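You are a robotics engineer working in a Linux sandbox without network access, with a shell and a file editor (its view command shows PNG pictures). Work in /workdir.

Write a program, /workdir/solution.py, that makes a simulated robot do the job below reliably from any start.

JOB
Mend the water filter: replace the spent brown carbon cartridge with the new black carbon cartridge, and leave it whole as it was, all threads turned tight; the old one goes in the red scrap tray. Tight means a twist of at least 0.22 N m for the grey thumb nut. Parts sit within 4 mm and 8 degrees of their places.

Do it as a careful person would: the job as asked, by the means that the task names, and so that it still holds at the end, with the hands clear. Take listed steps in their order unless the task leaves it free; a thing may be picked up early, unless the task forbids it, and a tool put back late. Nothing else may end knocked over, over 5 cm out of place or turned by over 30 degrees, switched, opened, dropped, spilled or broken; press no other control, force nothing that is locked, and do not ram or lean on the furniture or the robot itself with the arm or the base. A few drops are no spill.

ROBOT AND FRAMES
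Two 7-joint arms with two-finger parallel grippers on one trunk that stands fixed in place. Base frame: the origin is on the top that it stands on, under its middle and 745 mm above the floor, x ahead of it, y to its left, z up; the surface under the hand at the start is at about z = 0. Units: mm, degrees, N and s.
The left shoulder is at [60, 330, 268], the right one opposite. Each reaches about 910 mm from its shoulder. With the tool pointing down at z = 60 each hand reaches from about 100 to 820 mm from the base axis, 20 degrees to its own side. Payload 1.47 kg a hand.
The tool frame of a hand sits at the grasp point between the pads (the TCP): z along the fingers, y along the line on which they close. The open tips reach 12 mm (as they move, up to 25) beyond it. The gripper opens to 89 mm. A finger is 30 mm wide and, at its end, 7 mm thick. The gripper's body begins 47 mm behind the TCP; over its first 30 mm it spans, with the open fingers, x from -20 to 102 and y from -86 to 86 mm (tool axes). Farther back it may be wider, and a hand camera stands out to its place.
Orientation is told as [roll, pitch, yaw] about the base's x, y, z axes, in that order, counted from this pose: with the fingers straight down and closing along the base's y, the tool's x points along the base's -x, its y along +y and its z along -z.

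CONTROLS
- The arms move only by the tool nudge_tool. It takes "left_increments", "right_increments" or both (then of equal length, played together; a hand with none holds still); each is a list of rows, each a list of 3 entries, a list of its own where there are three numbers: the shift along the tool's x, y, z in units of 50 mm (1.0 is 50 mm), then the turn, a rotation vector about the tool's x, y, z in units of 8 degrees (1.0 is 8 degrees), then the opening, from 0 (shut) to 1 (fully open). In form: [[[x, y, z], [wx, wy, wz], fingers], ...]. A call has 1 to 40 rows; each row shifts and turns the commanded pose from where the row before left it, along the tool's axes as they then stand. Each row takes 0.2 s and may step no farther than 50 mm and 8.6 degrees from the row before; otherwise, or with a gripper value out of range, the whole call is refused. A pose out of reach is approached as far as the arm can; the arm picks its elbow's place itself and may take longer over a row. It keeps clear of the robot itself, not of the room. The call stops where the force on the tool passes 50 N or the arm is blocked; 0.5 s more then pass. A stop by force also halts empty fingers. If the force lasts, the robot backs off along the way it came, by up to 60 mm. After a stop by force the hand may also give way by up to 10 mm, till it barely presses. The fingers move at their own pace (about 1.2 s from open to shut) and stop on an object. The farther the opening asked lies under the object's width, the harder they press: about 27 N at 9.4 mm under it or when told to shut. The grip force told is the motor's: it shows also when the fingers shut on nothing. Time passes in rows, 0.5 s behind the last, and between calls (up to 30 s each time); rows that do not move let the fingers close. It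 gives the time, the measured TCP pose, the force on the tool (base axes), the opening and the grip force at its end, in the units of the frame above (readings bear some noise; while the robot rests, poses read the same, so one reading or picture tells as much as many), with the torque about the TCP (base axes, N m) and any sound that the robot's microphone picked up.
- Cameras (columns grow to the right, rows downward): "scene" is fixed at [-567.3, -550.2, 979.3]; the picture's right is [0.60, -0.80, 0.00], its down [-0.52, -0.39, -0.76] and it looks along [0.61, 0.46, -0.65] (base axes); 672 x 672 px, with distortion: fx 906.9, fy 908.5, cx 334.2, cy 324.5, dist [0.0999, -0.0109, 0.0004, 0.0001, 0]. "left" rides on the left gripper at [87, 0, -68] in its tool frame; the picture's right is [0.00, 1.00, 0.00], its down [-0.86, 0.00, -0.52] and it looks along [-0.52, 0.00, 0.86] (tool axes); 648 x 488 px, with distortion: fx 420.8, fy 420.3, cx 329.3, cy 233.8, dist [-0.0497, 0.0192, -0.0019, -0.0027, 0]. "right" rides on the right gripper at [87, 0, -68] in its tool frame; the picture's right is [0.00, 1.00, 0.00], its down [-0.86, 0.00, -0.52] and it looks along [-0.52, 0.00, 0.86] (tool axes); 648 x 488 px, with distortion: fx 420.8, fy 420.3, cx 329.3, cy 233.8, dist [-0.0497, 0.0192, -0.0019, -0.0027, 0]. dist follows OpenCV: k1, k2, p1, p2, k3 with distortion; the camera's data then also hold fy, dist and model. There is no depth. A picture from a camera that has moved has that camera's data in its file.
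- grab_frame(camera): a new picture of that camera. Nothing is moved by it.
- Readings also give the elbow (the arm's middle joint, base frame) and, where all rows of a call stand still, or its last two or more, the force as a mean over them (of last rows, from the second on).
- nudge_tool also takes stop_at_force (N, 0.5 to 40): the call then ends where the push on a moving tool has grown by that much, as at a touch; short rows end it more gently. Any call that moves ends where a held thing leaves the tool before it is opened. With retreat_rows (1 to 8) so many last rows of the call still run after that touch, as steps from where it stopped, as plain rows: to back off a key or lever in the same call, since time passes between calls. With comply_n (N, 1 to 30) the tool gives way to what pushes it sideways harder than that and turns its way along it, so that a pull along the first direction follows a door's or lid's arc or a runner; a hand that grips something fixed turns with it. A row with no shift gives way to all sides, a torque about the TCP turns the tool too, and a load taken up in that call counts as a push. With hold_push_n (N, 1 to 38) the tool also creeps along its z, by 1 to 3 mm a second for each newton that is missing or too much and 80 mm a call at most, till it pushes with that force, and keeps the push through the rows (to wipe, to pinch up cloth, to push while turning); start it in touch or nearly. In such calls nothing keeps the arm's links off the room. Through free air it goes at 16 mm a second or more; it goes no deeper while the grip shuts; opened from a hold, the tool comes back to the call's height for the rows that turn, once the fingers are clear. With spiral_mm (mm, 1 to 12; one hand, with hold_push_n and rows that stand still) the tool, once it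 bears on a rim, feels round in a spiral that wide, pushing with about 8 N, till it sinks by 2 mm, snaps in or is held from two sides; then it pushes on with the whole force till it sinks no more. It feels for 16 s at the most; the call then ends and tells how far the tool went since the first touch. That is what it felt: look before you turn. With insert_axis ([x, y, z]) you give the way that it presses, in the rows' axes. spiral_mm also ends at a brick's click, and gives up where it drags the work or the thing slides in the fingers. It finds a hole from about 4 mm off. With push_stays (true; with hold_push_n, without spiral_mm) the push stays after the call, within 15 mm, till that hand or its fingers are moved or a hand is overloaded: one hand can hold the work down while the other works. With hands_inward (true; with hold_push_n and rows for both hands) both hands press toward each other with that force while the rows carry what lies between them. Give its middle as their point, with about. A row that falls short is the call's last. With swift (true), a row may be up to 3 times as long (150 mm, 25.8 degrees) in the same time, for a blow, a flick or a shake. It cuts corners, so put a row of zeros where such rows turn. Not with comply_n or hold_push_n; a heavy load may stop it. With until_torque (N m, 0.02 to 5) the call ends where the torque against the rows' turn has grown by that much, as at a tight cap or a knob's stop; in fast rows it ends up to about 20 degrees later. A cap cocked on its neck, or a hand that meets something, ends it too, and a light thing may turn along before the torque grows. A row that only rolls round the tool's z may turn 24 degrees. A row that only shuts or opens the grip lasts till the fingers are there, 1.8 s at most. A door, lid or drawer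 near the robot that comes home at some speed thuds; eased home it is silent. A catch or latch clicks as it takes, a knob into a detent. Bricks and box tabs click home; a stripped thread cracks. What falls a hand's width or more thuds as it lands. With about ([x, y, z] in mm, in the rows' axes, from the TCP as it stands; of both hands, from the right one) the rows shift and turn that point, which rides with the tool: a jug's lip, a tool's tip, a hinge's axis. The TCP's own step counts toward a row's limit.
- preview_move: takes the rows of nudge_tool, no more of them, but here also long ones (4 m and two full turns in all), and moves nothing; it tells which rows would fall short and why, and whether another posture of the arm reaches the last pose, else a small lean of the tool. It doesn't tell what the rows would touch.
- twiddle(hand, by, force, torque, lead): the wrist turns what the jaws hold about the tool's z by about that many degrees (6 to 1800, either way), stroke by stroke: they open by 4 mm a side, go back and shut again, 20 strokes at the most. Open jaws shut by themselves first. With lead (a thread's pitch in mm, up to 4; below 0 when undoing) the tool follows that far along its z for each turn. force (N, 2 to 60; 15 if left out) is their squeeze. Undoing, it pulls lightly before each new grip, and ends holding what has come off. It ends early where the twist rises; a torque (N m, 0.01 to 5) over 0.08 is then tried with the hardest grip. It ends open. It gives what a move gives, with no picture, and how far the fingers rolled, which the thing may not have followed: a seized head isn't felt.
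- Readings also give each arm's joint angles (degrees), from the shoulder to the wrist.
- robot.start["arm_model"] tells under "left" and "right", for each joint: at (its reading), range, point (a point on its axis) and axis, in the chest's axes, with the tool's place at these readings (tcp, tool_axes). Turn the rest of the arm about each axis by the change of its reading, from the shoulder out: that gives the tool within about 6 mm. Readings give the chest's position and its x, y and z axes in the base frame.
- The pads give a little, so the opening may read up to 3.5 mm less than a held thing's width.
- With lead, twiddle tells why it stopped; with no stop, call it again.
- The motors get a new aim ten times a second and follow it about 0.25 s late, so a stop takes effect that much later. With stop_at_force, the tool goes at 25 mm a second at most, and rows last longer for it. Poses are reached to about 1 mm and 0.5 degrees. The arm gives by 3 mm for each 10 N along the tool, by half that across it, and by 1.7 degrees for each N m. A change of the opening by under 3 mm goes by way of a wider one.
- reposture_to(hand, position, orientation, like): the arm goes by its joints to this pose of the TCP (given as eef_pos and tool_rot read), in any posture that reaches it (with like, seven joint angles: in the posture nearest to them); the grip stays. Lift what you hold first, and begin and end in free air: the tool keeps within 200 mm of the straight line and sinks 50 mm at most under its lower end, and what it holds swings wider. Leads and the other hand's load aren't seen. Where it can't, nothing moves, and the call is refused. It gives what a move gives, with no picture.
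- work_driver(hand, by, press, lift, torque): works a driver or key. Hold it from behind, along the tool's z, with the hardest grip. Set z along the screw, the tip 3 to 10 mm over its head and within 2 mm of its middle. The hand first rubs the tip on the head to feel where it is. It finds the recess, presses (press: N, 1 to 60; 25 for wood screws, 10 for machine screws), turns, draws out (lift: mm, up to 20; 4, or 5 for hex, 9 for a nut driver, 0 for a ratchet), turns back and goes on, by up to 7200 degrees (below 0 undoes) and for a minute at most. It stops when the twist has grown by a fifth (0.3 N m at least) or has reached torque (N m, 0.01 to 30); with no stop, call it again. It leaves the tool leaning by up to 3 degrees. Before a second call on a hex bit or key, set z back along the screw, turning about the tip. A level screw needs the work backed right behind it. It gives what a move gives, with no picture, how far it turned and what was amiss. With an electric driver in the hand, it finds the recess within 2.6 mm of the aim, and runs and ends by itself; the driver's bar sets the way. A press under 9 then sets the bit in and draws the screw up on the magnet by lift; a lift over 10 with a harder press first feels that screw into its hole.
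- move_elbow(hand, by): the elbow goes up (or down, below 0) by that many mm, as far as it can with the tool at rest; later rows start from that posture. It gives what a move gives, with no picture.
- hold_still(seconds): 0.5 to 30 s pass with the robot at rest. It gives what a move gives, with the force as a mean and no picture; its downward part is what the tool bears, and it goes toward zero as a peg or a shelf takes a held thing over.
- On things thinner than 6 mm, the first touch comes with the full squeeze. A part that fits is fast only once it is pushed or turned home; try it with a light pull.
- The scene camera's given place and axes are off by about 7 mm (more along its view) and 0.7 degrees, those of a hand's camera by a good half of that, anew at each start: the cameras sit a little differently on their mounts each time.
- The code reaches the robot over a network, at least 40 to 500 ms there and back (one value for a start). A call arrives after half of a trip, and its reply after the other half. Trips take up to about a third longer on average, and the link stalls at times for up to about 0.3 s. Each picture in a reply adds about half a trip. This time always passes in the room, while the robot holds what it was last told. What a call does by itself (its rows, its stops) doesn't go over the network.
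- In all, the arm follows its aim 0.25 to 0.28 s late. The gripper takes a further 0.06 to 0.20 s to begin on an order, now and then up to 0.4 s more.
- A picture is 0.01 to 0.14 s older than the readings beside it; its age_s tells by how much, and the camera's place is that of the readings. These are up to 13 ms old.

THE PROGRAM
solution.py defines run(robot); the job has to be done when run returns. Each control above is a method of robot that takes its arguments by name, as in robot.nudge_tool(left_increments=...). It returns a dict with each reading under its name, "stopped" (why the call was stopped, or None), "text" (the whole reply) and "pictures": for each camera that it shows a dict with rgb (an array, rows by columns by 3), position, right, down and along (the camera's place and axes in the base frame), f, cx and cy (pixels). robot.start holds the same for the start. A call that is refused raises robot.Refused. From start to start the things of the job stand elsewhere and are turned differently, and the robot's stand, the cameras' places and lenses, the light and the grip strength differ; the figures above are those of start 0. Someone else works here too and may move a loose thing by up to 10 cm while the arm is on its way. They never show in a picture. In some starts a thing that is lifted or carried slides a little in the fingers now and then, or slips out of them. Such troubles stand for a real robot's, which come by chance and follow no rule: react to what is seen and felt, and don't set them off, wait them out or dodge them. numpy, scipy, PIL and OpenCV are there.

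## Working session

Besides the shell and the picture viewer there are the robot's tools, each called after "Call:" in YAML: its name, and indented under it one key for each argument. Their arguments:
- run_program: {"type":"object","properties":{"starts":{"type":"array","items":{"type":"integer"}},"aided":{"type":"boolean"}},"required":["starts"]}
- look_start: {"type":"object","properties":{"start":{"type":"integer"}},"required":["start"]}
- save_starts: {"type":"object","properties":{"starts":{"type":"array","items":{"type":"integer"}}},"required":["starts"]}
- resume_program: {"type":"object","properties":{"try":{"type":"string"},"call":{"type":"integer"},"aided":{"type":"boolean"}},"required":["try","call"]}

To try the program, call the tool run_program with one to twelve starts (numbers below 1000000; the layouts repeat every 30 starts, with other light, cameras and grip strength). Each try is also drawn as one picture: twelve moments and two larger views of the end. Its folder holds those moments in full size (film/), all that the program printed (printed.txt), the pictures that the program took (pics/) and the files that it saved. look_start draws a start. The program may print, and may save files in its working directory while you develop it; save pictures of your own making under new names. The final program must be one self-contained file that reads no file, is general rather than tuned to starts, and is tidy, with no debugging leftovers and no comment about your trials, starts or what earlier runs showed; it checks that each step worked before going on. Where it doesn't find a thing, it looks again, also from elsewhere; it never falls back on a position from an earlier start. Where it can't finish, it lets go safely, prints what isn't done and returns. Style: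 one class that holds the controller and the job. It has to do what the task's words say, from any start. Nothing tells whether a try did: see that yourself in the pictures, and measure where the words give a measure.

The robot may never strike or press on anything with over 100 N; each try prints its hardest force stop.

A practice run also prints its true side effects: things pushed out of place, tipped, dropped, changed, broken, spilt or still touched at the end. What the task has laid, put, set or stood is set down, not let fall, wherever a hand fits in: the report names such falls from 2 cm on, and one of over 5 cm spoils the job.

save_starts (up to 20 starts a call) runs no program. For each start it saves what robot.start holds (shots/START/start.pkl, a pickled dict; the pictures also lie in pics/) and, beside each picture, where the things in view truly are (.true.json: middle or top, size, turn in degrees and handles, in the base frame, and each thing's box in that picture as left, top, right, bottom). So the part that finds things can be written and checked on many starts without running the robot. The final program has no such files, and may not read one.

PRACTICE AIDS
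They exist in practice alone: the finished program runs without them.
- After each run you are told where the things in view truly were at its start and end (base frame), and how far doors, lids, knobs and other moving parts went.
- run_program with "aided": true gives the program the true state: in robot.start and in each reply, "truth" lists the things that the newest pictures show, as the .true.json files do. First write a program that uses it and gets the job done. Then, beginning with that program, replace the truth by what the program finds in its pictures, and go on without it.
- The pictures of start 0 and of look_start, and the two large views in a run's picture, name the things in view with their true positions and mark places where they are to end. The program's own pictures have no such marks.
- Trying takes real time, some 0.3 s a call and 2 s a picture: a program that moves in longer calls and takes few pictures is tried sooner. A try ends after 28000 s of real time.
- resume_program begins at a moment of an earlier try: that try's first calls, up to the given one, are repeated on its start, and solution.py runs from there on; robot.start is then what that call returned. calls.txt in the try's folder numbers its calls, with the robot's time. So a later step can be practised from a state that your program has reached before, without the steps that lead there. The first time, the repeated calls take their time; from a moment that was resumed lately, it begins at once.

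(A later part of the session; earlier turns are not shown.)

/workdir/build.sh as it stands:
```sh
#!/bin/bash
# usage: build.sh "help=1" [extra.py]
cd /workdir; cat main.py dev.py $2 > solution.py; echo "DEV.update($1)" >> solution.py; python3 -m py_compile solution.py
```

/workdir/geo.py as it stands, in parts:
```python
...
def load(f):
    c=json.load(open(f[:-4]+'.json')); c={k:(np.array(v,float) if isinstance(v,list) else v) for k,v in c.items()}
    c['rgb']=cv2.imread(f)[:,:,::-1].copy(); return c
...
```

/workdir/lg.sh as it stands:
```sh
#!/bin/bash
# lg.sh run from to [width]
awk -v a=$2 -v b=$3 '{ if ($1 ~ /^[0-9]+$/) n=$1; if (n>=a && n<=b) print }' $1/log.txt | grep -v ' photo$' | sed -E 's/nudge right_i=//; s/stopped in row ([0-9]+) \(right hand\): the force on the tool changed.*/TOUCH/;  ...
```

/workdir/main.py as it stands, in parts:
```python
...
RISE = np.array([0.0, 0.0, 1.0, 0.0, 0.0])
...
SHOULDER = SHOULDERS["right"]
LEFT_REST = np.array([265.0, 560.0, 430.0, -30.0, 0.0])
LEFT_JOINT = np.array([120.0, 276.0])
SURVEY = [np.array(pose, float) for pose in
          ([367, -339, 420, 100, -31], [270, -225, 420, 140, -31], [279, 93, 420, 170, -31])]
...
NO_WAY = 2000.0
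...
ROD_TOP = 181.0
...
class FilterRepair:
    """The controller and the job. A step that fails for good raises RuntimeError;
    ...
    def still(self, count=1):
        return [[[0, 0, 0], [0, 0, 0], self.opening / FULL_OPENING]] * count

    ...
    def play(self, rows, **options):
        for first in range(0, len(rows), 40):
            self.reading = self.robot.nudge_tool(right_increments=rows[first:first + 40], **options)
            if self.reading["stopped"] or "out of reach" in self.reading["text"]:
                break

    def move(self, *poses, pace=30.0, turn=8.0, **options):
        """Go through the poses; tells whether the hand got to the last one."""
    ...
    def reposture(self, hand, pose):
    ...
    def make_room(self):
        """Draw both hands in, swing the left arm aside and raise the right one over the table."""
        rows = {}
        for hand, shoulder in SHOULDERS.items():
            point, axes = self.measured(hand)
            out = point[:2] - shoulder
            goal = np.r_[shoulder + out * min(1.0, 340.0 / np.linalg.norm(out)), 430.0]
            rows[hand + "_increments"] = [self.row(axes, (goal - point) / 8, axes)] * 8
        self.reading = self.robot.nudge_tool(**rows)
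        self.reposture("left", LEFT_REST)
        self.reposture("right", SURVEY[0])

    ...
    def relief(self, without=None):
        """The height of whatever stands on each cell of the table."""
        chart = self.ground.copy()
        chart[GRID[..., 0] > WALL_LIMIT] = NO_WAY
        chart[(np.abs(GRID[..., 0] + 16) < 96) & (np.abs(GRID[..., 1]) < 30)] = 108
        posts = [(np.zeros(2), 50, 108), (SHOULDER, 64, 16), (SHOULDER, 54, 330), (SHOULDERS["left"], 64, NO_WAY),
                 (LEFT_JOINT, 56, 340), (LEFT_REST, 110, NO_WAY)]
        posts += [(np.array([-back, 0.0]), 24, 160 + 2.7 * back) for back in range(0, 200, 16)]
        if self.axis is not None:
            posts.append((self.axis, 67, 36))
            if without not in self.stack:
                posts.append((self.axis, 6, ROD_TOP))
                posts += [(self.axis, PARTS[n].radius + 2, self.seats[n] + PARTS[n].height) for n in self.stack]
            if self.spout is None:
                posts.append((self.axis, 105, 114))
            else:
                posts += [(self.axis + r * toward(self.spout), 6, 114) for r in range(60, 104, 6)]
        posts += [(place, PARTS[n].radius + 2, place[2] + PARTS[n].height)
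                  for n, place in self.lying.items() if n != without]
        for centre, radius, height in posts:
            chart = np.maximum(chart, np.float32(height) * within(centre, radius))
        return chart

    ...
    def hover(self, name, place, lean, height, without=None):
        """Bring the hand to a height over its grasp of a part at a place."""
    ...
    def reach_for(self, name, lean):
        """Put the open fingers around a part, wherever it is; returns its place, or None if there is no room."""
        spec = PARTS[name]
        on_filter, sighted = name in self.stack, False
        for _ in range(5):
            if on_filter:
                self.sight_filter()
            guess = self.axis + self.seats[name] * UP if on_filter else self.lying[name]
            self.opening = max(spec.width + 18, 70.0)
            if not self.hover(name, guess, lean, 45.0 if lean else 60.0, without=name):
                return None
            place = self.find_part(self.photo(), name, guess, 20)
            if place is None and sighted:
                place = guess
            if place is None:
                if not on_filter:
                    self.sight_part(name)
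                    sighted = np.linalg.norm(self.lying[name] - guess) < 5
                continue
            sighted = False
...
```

```bash
cd /workdir && ./lg.sh runs/019_start60 247 266 230; echo ...; ./lg.sh runs/019_start60 331 340 230;  echo ...; ./lg.sh runs/019_start60 350 364 230; echo ...;  ./lg.sh runs/019_start60 415 434 200
```

```text
 PART old [260.9 192.6 4. ] true [261. 192. 4.] guess [260.9 192.9 4. ] tilt 0 q (0.96,0.7)
=== STEP 6 new install call 247
249 t=317/399 14 p[145.4,-8.8,248.4] r[0,0,165] F[0.1,0.1,-1.0] T-0.02 w89.0 q[47,-31,24,140,13,69,78] e545 
250 t=318/400 1 p[145.5,-8.6,248.5] r[0,0,165] F[-0.6,0.4,0.3] T0.01 w89.0 q[47,-31,24,140,13,69,78] e545 
 FILTER blue [146.4 -8.1 0. ] blue [146. -8. 32.] base [157.0,-12.0,91.0] -108.0
253 t=323/405 18 p[105.7,-219.3,79.7] r[0,-35,-152] F[0.3,0.1,-0.2] T0.02 w73.6 q[54,-26,-7,170,9,70,14] e555 
254 t=323/405 1 p[105.8,-219.1,79.8] r[0,-35,-152] F[1.0,-0.2,0.3] T-0.01 w73.6 q[54,-26,-7,170,9,70,14] e554 
 PART new [ 102.3 -221.6 0. ] true [ 103. -221. 0.] guess [ 103.5 -220.7 0. ] tilt 0 q (0.93,0.75)
256 t=324/407 1 p[104.9,-219.4,65.7] r[0,-35,-152] F[-0.2,-0.6,0.5] T-0.03 w73.6 q[54,-23,-7,171,9,66,14] e558 
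257 t=325/408 1 p[104.9,-219.6,65.5] r[0,-35,-152] F[-0.1,0.7,1.0] T-0.03 w73.6 q[54,-23,-7,171,9,66,14] e558 
258 t=326/408 1 p[105.9,-220.3,65.7] r[0,-35,-152] F[0.1,-0.2,0.3] T0.0 w73.6 q[54,-23,-7,171,9,66,13] e559 
259 t=327/409 7 stop_at=4.0 p[105.6,-220.4,64.3] r[0,-35,-152] F[-0.1,-0.2,-0.5] T-0.01 w73.6 q[54,-23,-7,171,9,66,13] e557 right hand out of reach,approached as far as the arm can: row 2 (row 2: the arm would meet the robot's bod
260 t=328/410 3 p[105.7,-220.4,64.4] r[0,-35,-152] F[-0.2,0.7,-0.7] T0.03 w73.6 q[54,-23,-7,171,9,66,13] e557 right hand out of reach,approached as far as the arm can: row 1 (row 1: the arm would meet the robot's body; short by 8.
261 t=329/410 2 p[109.6,-209.6,85.4] r[0,-35,-152] F[0.0,0.1,-0.1] T0.01 w73.6 q[54,-25,-6,168,10,70,15] e556 
263 t=333/413 15 p[102.8,-218.3,79.8] r[0,-35,-81] F[-0.4,0.1,-0.3] T0.04 w73.6 q[76,-25,9,169,-5,70,-12] e556 
264 t=333/413 1 p[102.8,-218.4,80.0] r[0,-35,-81] F[-0.7,0.6,0.4] T0.01 w73.6 q[76,-25,9,169,-5,70,-12] e556 
 PART new [ 103.3 -221.6 0. ] true [ 103. -221. 0.] guess [ 102.3 -221.6 0. ] tilt 0 q (0.93,0.73)
266 t=334/415 1 p[104.5,-219.3,65.9] r[0,-35,-81] F[0.1,0.0,-1.0] T-0.01 w73.6 q[75,-22,10,170,-6,66,-12] e557 
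...
331 t=427/509 4 p[147.5,-7.7,171.0] r[0,0,-35] F[-0.2,0.1,0.5] T-0.05 w72.2 q[85,-23,-10,149,-5,54,-66] e556 
=== STEP 9 housing install call 331
333 t=429/511 6 p[147.8,-7.4,249.6] r[0,0,-45] F[0.3,0.6,-0.3] T0.01 w88.8 q[82,-28,-7,140,-3,68,-57] e554 
334 t=430/511 1 p[147.8,-7.4,249.7] r[0,0,-45] F[-0.3,0.5,-0.5] T0.06 w88.8 q[82,-28,-7,140,-3,68,-57] e554 
 FILTER pleated [146.4 -7.9 0. ] blue [146. -8. 32.] base [157.0,-12.0,91.0] -108.0
336 preview row 5,6 (row 5: the arm would meet the other arm; short by 11.0 mm and 1.0 degrees; another posture of the arm reaches the last pose)
 to [ 71. 119. 136. 119. 0.]
337 preview row 7,8,9 (row 7: the arm would meet the other arm; short by 5.0 mm and 0.0 degrees; another posture of the arm reaches the last pose)
 to [ 71. 119. 136. 119. 0.]
338 preview row 7,8,9 (row 7: the arm would meet the other arm; short by 0.0 mm and 3.0 degrees; another posture of the arm reaches the last pose)
 to [ 71. 119. 136. 119. 0.]
339 preview row 20,21 (row 20: the arm would meet the other arm; short by 27.0 mm and 0.0 degrees; another posture of the arm reaches the last pose)
 to [ 71. 119. 136. 119. 0.]
340 preview row 6,7 (row 6: the arm would meet the other arm; short by 23.0 mm and 3.0 degrees; another posture of the arm reaches the last pose)
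 to [ 71. 119. 136. 119. 0.]
...
350 t=439/521 1 p[71.3,117.9,136.5] r[0,0,-61] F[-0.1,0.5,-0.4] T-0.01 w48.2 q[84,3,5,130,0,47,-30] e560 
351 t=440/522 1 p[70.5,120.2,135.3] r[0,0,-61] F[0.3,0.1,-0.6] T0.0 w48.2 q[84,3,5,129,0,47,-30] e556 
352 t=441/523 1 p[70.5,119.9,135.8] r[0,0,-61] F[-0.6,0.6,0.1] T0.02 w30.1 q[84,3,5,129,0,47,-30] e557 
353 t=443/525 4 p[71.1,119.6,171.8] r[0,0,-61] F[0.0,0.1,-1.4] T-0.02 w30.1 q[84,0,5,127,0,53,-30] e559 
354 preview row 2,4,5,6,7,8,9,10 (row 2: the arm would meet the other arm; short by 22.0 mm and 0.0 degrees; another posture of the arm reaches the last pose)
 to [146. -8. 168. 75. -0.]
355 preview row 2,4,5,6,7,8,9,10,11,12,13,14,15,16 (row 2: the arm would meet the other arm; short by 30.0 mm and 0.0 degrees; another posture of the arm reaches the last pose)
 to [146. -8. 168. 75. -0.]
356 preview row 2,4,5,6 (row 2: the arm would meet the other arm; short by 36.0 mm and 0.0 degrees; another posture of the arm reaches the last pose)
 to [146. -8. 168. 75. -0.]
357 preview row 2,4,5,6 (row 2: the arm would meet the other arm; short by 36.0 mm and 0.0 degrees; another posture of the arm reaches the last pose)
 to [146. -8. 168. 75. -0.]
358 preview row 2,4,5,6,7 (row 2: the arm would meet the other arm; short by 8.0 mm and 0.0 degrees; another posture of the arm reaches the last pose)
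 to [146. -8. 168. 75. -0.]
359 preview row 2,4,5,6,7 (row 2: the arm would meet the other arm; short by 22.0 mm and 0.0 degrees; another posture of the arm reaches the last pose)
 to [146. -8. 168. 75. -0.]
360 preview row 2,4,5,6,7,8,9,10 (row 2: the arm would meet the other arm; short by 8.0 mm and 0.0 degrees; another posture of the arm reaches the last pose)
 to [146. -8. 168. 75. -0.]
361 preview row 3,4,5,6,7,8,9,10,11,12,13,14,15 (row 3: the arm would meet the other arm; short by 27.0 mm and 3.0 degrees; another posture of the arm reaches the last pose)
 to [146. -8. 168. 75. -0.]
362 preview row 2,4,5,6 (row 2: the arm would meet the other arm; short by 22.0 mm and 0.0 degrees; another posture of the arm reaches the last pose)
 to [146. -8. 168. 75. -0.]
363 preview row 2,4,5,6,7 (row 2: the arm would meet the other arm; short by 22.0 mm and 0.0 degrees; another posture of the arm reaches the last pose)
 to [146. -8. 168. 75. -0.]
364 preview row 3,4,5,6,7,8,9,10 (row 3: the arm would meet the other arm; short by 22.0 mm and 0.0 degrees; another posture of the arm reaches the last pose)
 to [146. -8. 168. 75. -0.]
...
415 preview row 4,5 (row 4: the arm would meet the other arm; short by 7.0 mm and 2.0 degrees; another posture of the arm reaches the last pose)
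 to [146. -8. 168. 135. -0.]
416 preview row 2,4,5,6 (row 2: the arm would meet the other arm; short by 36.0 mm and 0.0 degrees; another posture of the arm reaches the last pose)
 to [146. -8. 168. 135. -0.]
417 preview row 2,4,5,6 (row 2: the arm would meet the other arm; short by 36.0 mm and 0.0 degrees; another posture of the arm reaches the last pose)
 to [146. -8. 168. 135. -0.]
418 preview row 2,4,5,6 (row 2: the arm would meet the other arm; short by 22.0 mm and 0.0 degrees; another posture of the arm reaches the last pose)
 to [146. -8. 168. 135. -0.]
419 preview row 2,4,5,6,7 (row 2: the arm would meet the other arm; short by 22.0 mm and 0.0 degrees; another posture of the arm reaches the last pose)
 to [146. -8. 168. 135. -0.]
420 preview row 2,4,5,6 (row 2: the arm would meet the other arm; short by 22.0 mm and 0.0 degrees; another posture of the arm reaches the last pose)
 to [146. -8. 168. 135. -0.]
422 t=450/560 10 p[145.5,-7.9,336.7] r[0,0,-45] F[-0.1,-0.4,-1.2] T0.03 w29.7 q[82,-28,-5,126,-3,83,-57] e549 
423 t=451/561 1 p[145.4,-7.6,336.6] r[0,0,-45] F[0.7,0.0,-0.6] T-0.01 w29.7 q[82,-28,-5,126,-3,82,-57] e550 
 HOLD housing prior [146.8 -8.3 200.8] fit [146.8 -8.3 200.8] true [146. -8. 201.] tilt 0 lean -0.1 [0.88 0.87]
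 fit [-0.15 0.13] [[0.78]]
 INPLACE True
425 t=452/563 2 p[144.4,-5.6,322.3] r[0,0,-45] F[0.2,-0.2,-2.0] T0.0 w29.7 q[82,-28,-5,128,-3,80,-57] e551 
426 t=453/564 1 p[145.7,-6.9,322.5] r[0,0,-45] F[0.0,0.0,-2.3] T0.03 w29.7 q[82,-28,-5,128,-3,80,-57] e550 
427 t=458/568 21 stop_at=4.0 p[146.3,-7.7,216.7] r[0,0,-45] F[-0.4,-0.1,-1.2] T0.0 w29.7 q[83,-26,-7,144,-4,62,-57] e552 
428 t=459/569 1 p[147.0,-7.3,218.7] r[0,0,-45] F[0.1,0.1,-1.3] T-0.01 w29.7 q[83,-26,-7,144,-4,63,-57] e552 
429 t=460/569 1 p[145.2,-6.5,217.6] r[0,0,-45] F[0.5,0.5,-1.4] T-0.01 w29.7 q[83,-26,-7,144,-4,62,-57] e553 
430 t=462/572 12 stop_at=3.5 p[145.2,-7.0,183.9] r[0,0,-45] F[-0.4,-0.8,-0.2] T0.03 w29.7 q[82,-24,-7,148,-4,56,-57] e557 TOUCH
431 t=463/573 1 p[145.5,-6.7,184.6] r[0,0,-45] F[-1.5,-0.2,-1.4] T0.01 w29.7 q[82,-24,-7,147,-4,56,-57] e556 
432 t=464/576 5 stop_at=4.5 p[145.4,-6.8,168.1] r[0,0,-45] F[-0.4,-0.8,0.3] T0.03 w29.7 q[82,-22,-7,149,-3,53,-57] e559 TOUCH
433 t=466/578 1 p[144.8,-6.1,167.9] r[0,0,-45] F[0.0,-0.7,0.3] T-0.02 w47.1 q[82,-22,-6,149,-3,53,-57] e559 
434 t=467/579 4 p[144.9,-6.1,198.5] r[0,0,-45] F[-0.8,0.0,1.5] T0.0 w47.1 q[82,-25,-6,146,-3,59,-57] e556 
=== STEP 10 nut install call 434
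```

```bash
cd /workdir && ls runs/019_start63/film runs/019_start63/pics | head -40; python3 - <<'E'
import pickle,numpy as np
st=pickle.load(open('/workdir/shots/1/start.pkl','rb')); M=st['arm_model']
np.set_printoptions(suppress=True,precision=2)
for k,v in M['left'].items(): print(k,np.array(v).tolist())
E
```

```text
runs/019_start63/film:
00_0s.png
01_19s.png
02_43s.png
03_62s.png
04_86s.png
05_101s.png
06_129s.png
07_158s.png
08_201s.png
09_238s.png
10_301s.png
11_355s.png

runs/019_start63/pics:
000_left.json
000_left.png
000_right.json
000_right.png
000_scene.json
000_scene.png
007_right.json
007_right.png
011_right.json
011_right.png
015_right.json
015_right.png
019_right.json
019_right.png
024_right.json
024_right.png
030_right.json
030_right.png
035_right.json
035_right.png
040_right.json
040_right.png
046_right.json
046_right.png
051_right.json
at [36.87, -10.41, 2.38, 107.24, 0.43, 83.17, -140.82]
range [[-175.0, 175.0], [-116.0, 118.0], [-175.0, 175.0], [-3.0, 181.0], [-175.0, 175.0], [-95.0, 178.0], [-175.0, 175.0]]
point [[60.0, 330.0, 0.0], [60.0, 330.0, 0.0], [17.6, 361.8, 288.2], [57.6, 329.1, 297.7], [328.1, 108.1, 333.9], [328.1, 108.1, 333.9], [387.0, 60.1, 236.9]]
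axis [[0.0, 0.0, -1.0], [0.6, 0.8, 0.0], [0.1446, -0.1085, -0.9835], [0.6322, 0.7748, 0.0075], [-0.7699, 0.627, 0.119], [0.6315, 0.7754, 0.0001], [0.0, -0.0001, 1.0]]
slides [False, False, False, False, False, False, False]
tcp [387.0, 60.1, 87.1]
tool_axes [[-1.0, -0.0004, 0.0], [-0.0004, 1.0, 0.0001], [0.0, 0.0001, -1.0]]
```

View /workdir/runs/019_start63/film.png

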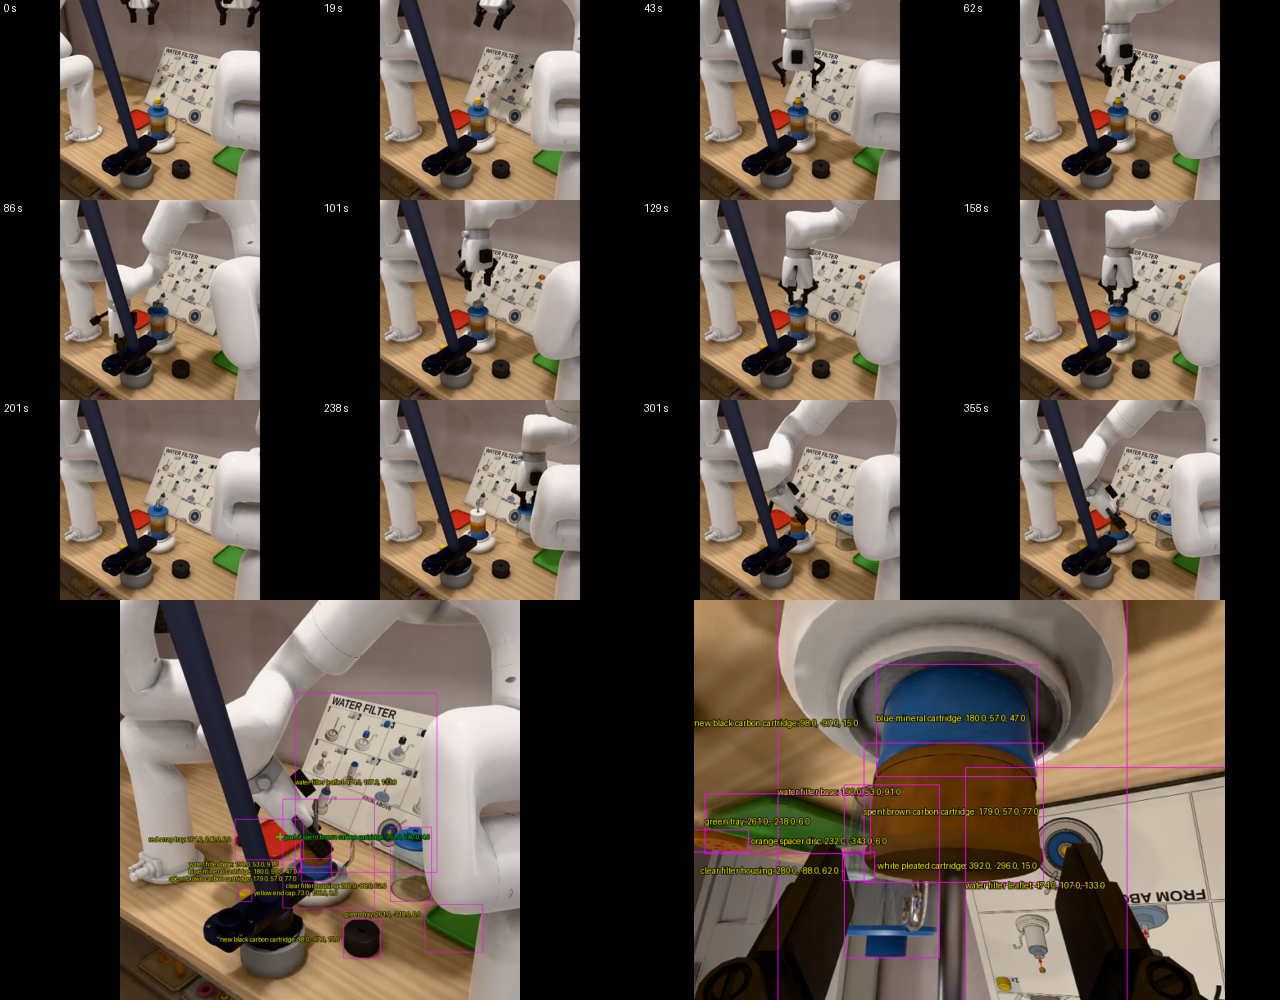

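```bash
cd /workdir && cat > look.py <<'E'
def run(robot):
    from PIL import Image
    d = FilterRepair(robot); d.make_room()
    print('left q', d.reading['left_joint angles'], d.reading['left_elbow'])
    ims = []
    for pose in ([265, 560, 430, -30, 0], [200, 500, 430, -90, 30], [200, 500, 450, -90, 60], [150, 500, 450, -45, 55], [150, 500, 450, -135, 55], [250, 480, 450, 48, -60], [250, 480, 450, 90, -60], [200, 520, 450, 90, -100], [250, 480, 450, 10, -100]):
        try:
            d.reposture('left', np.array(pose, float))
        except Exception as e:
            print(pose, e); continue
        d.play(d.still())
        ims.append(robot.grab_frame(camera='left')['pictures']['left']['rgb']); print(pose, 'ok', d.reading['left_joint angles'])
    ims += [ims[0] * 0] * (9 - len(ims))
    Image.fromarray(np.vstack([np.hstack(ims[k:k + 3]) for k in (0, 3, 6)])).resize((1458, 1098)).save('around.png')
E
python3 - <<'E'
import re
s=open('/workdir/look.py').read()
s=s.replace("([265, 560, 430, -30, 0], [200, 500, 430, -90, 30], [200, 500, 450, -90, 60], [150, 500, 450, -45, 55], [150, 500, 450, -135, 55], [250, 480, 450, 48, -60], [250, 480, 450, 90, -60], [200, 520, 450, 90, -100], [250, 480, 450, 10, -100])","([265, 560, 430, -30, 0], [265, 560, 430, 48, -31], [265, 560, 460, 48, -70], [280, 580, 560, 48, -105], [60, 640, 460, 90, -70], [60, 660, 560, 90, -105], [-120, 590, 460, 125, -70], [60, 640, 430, 90, -31], [380, 360, 560, 10, -105])")
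open('/workdir/look.py','w').write(s)
E
cat main.py look.py > solution.py
```

```text
(no output)
```

Call:
run_program:
  starts: [63]

```text
start 63: the program ran to its end; ended at 46 s after 26 calls; force stops 0; side effects: none; picture: runs/020_start63/film.png
truly, at the start (base frame, mm): water filter base middle [190.0, 53.0, 91.0], turned -108.0 degrees; blue mineral cartridge middle [179.0, 56.0, 47.0], turned -108.0 degrees; new black carbon cartridge middle [98.0, -97.0, 15.0], turned -18.0 degrees; orange spacer disc middle [179.0, 56.0, 98.0], turned -108.0 degrees; white pleated cartridge middle [179.0, 56.0, 119.0], turned -108.0 degrees; clear filter housing middle [179.0, 56.0, 94.0], turned -108.0 degrees; grey thumb nut middle [179.0, 56.0, 163.0], turned -108.0 degrees; yellow end cap middle [179.0, 56.0, 180.0], turned -108.0 degrees; spent brown carbon cartridge middle [179.0, 56.0, 77.0], turned -108.0 degrees; purifier scrap top [261.0, 240.0, 4.0], turned -90.0 degrees; water filter leaflet middle [474.0, 107.0, 133.0], turned -99.0 degrees; red scrap tray middle [261.0, 240.0, 6.0], turned -90.0 degrees
truly, at the end (base frame, mm): water filter base middle [190.0, 53.0, 91.0], turned -108.0 degrees; blue mineral cartridge middle [179.0, 56.0, 47.0], turned -108.0 degrees; new black carbon cartridge middle [98.0, -97.0, 15.0], turned -18.0 degrees; orange spacer disc middle [179.0, 56.0, 98.0], turned -108.0 degrees; white pleated cartridge middle [179.0, 56.0, 119.0], turned -108.0 degrees; clear filter housing middle [179.0, 56.0, 94.0], turned -108.0 degrees; grey thumb nut middle [179.0, 56.0, 163.0], turned -108.0 degrees; yellow end cap middle [179.0, 56.0, 180.0], turned -108.0 degrees; spent brown carbon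 cartridge middle [179.0, 56.0, 77.0], turned -108.0 degrees; purifier scrap top [261.0, 240.0, 4.0], turned -90.0 degrees; green tray middle [261.0, -218.0, 6.0], turned -96.0 degrees
left q [-45.3, -29.0, -2.0, 110.6, -0.8, 98.3, -77.2] [-7.9, 261.4, 549.4]
[265, 560, 430, -30, 0] ok [-45.3, -29.0, -2.1, 110.6, -0.9, 98.3, -77.2]
[265, 560, 430, 48, -31] ok [-48.1, -55.5, -0.2, 137.3, 0.0, 67.3, -0.4]
[265, 560, 460, 48, -70] ok [-84.6, -57.9, 0.0, 141.9, -126.5, -44.4, 121.5]
[280, 580, 560, 48, -105] ok [-61.3, -69.0, 13.5, 149.5, 147.8, 8.7, -133.7]
[60, 640, 460, 90, -70] it found no way there; nothing moved
[60, 660, 560, 90, -105] ok [-74.4, -70.7, -16.2, 150.5, -142.8, 9.3, 125.7]
[-120, 590, 460, 125, -70] ok [-117.6, -79.7, -6.4, 165.3, -20.0, 24.8, 14.4]
[60, 640, 430, 90, -31] ok [-87.3, -55.1, -1.3, 137.1, -2.1, 67.2, 1.9]
[380, 360, 560, 10, -105] it found no way there; nothing moved
```

View /workdir/runs/020_start63/around.png

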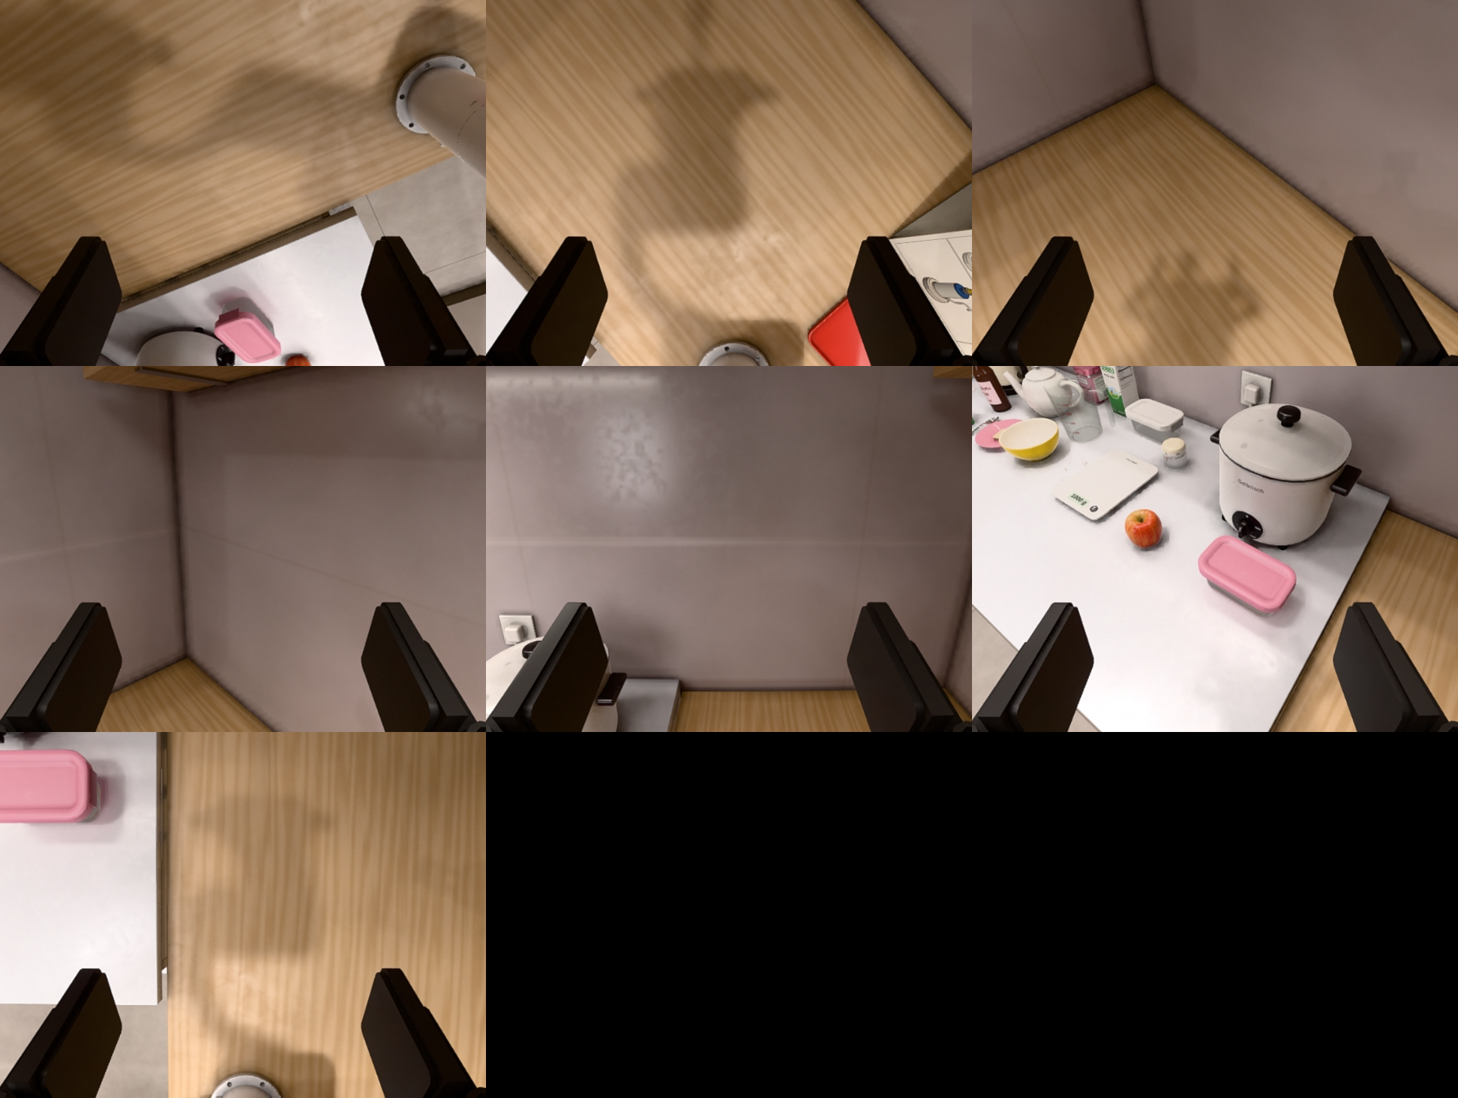

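```bash
cd /workdir && ls runs/020_start63/pics/*.json; python3 - <<'E'
import json,glob,numpy as np
fs=sorted(glob.glob('/workdir/runs/020_start63/pics/0*_left.json'))[1:]
def ray(f,u,v):
    c=json.load(open(f)); u*=648/486; v*=488/366
    d=np.array(c['along'])+np.array(c['right'])*(u-c['cx'])/c['f']+np.array(c['down'])*(v-c['cy'])/c['f']
    return np.array(c['position']),d
for f,u,v in ((fs[2],1155-972,84),(fs[3],187,657-366),(fs[4],760-486,691-366)):
    p,d=ray(f,u,v); print(f[-14:],(p-d*p[2]/d[2]).round())
p,d=ray(fs[3],175,392-366); print('cab',(p+d*(620-p[0])/d[0]).round())
E
python3 - <<'E'
from PIL import Image
import numpy as np
ims=[np.array(Image.open(f'/workdir/shots/{k}/pics/000_scene.png').convert('RGB').resize((224,224))) for k in range(30)]
Image.fromarray(np.vstack([np.hstack(ims[k:k+6]) for k in range(0,30,6)])).save('/workdir/allscenes.png')
E
```

```text
runs/020_start63/pics/000_left.json
runs/020_start63/pics/000_right.json
runs/020_start63/pics/000_scene.json
runs/020_start63/pics/007_left.json
runs/020_start63/pics/011_left.json
runs/020_start63/pics/015_left.json
runs/020_start63/pics/019_left.json
runs/020_start63/pics/024_left.json
runs/020_start63/pics/028_left.json
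runs/020_start63/pics/031_left.json
/015_left.json [ 647. 1267.    0.]
/019_left.json [ 652. 1271.    0.]
/024_left.json [ 136. 1272.    0.]
cab [ 620. 1198.  750.]
```

View /workdir/allscenes.png

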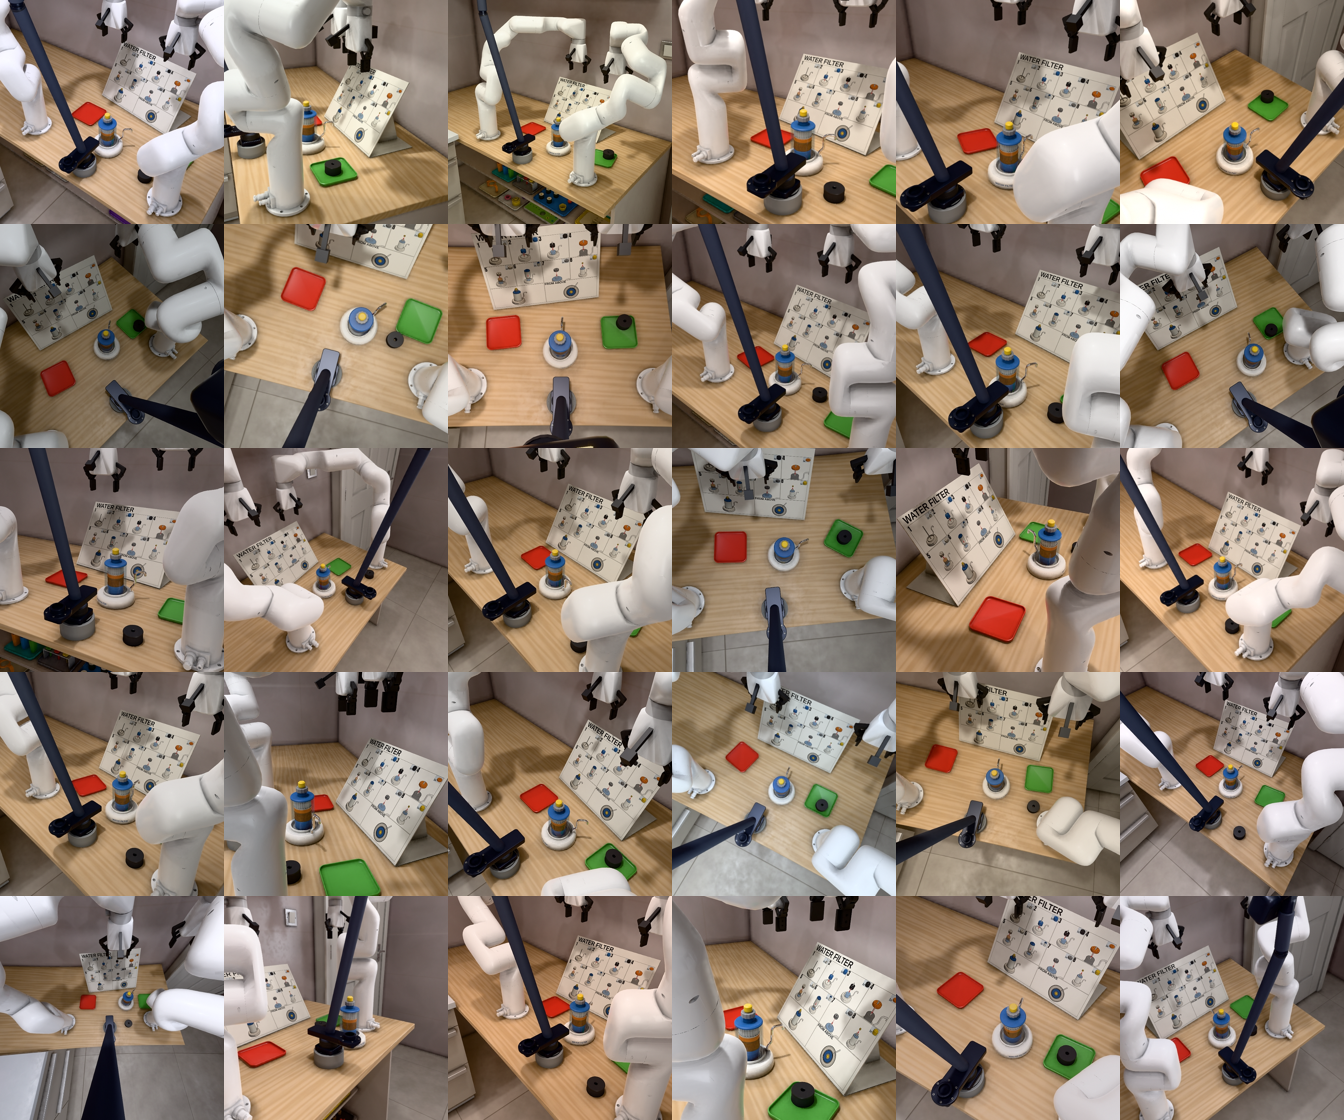

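```bash
cd /workdir && cp main.py main_v3.py && python3 - <<'E'
s=open('main.py').read()
def rep(a,b):
    global s
    assert s.count(a)==1,(s.count(a),a)
    s=s.replace(a,b)
rep('''LEFT_REST = np.array([265.0, 560.0, 430.0, -30.0, 0.0])
LEFT_JOINT = np.array([120.0, 276.0])
''','''LEFT_WAY_OUT = [np.array(pose, float) for pose in ([265, 560, 430, -30, 0], [60, 870, 400, 0, 0])]
LEFT_JOINT = np.array([141.0, 330.0])
''')
rep('''(LEFT_JOINT, 56, 340), (LEFT_REST, 110, NO_WAY)]''','''(LEFT_JOINT, 56, 400)]''')
rep('''        self.reposture("left", LEFT_REST)
''','''        for pose in LEFT_WAY_OUT:
            self.reposture("left", pose)
''')
rep('''            if not self.hover(name, guess, lean, 45.0 if lean else 60.0, without=name):
                return None
''','''            height = 45.0 if lean else 60.0
            extra = max(0.0, ROD_TOP + 20 - guess[2] - height) if on_filter else 0.0
            if not self.hover(name, guess, lean, height + extra, without=name):
                return None
            if extra:
                self.move(self.pose - extra * RISE)
''')
open('main.py','w').write(s)
E
./build.sh ""
```

```text
(no output)
```

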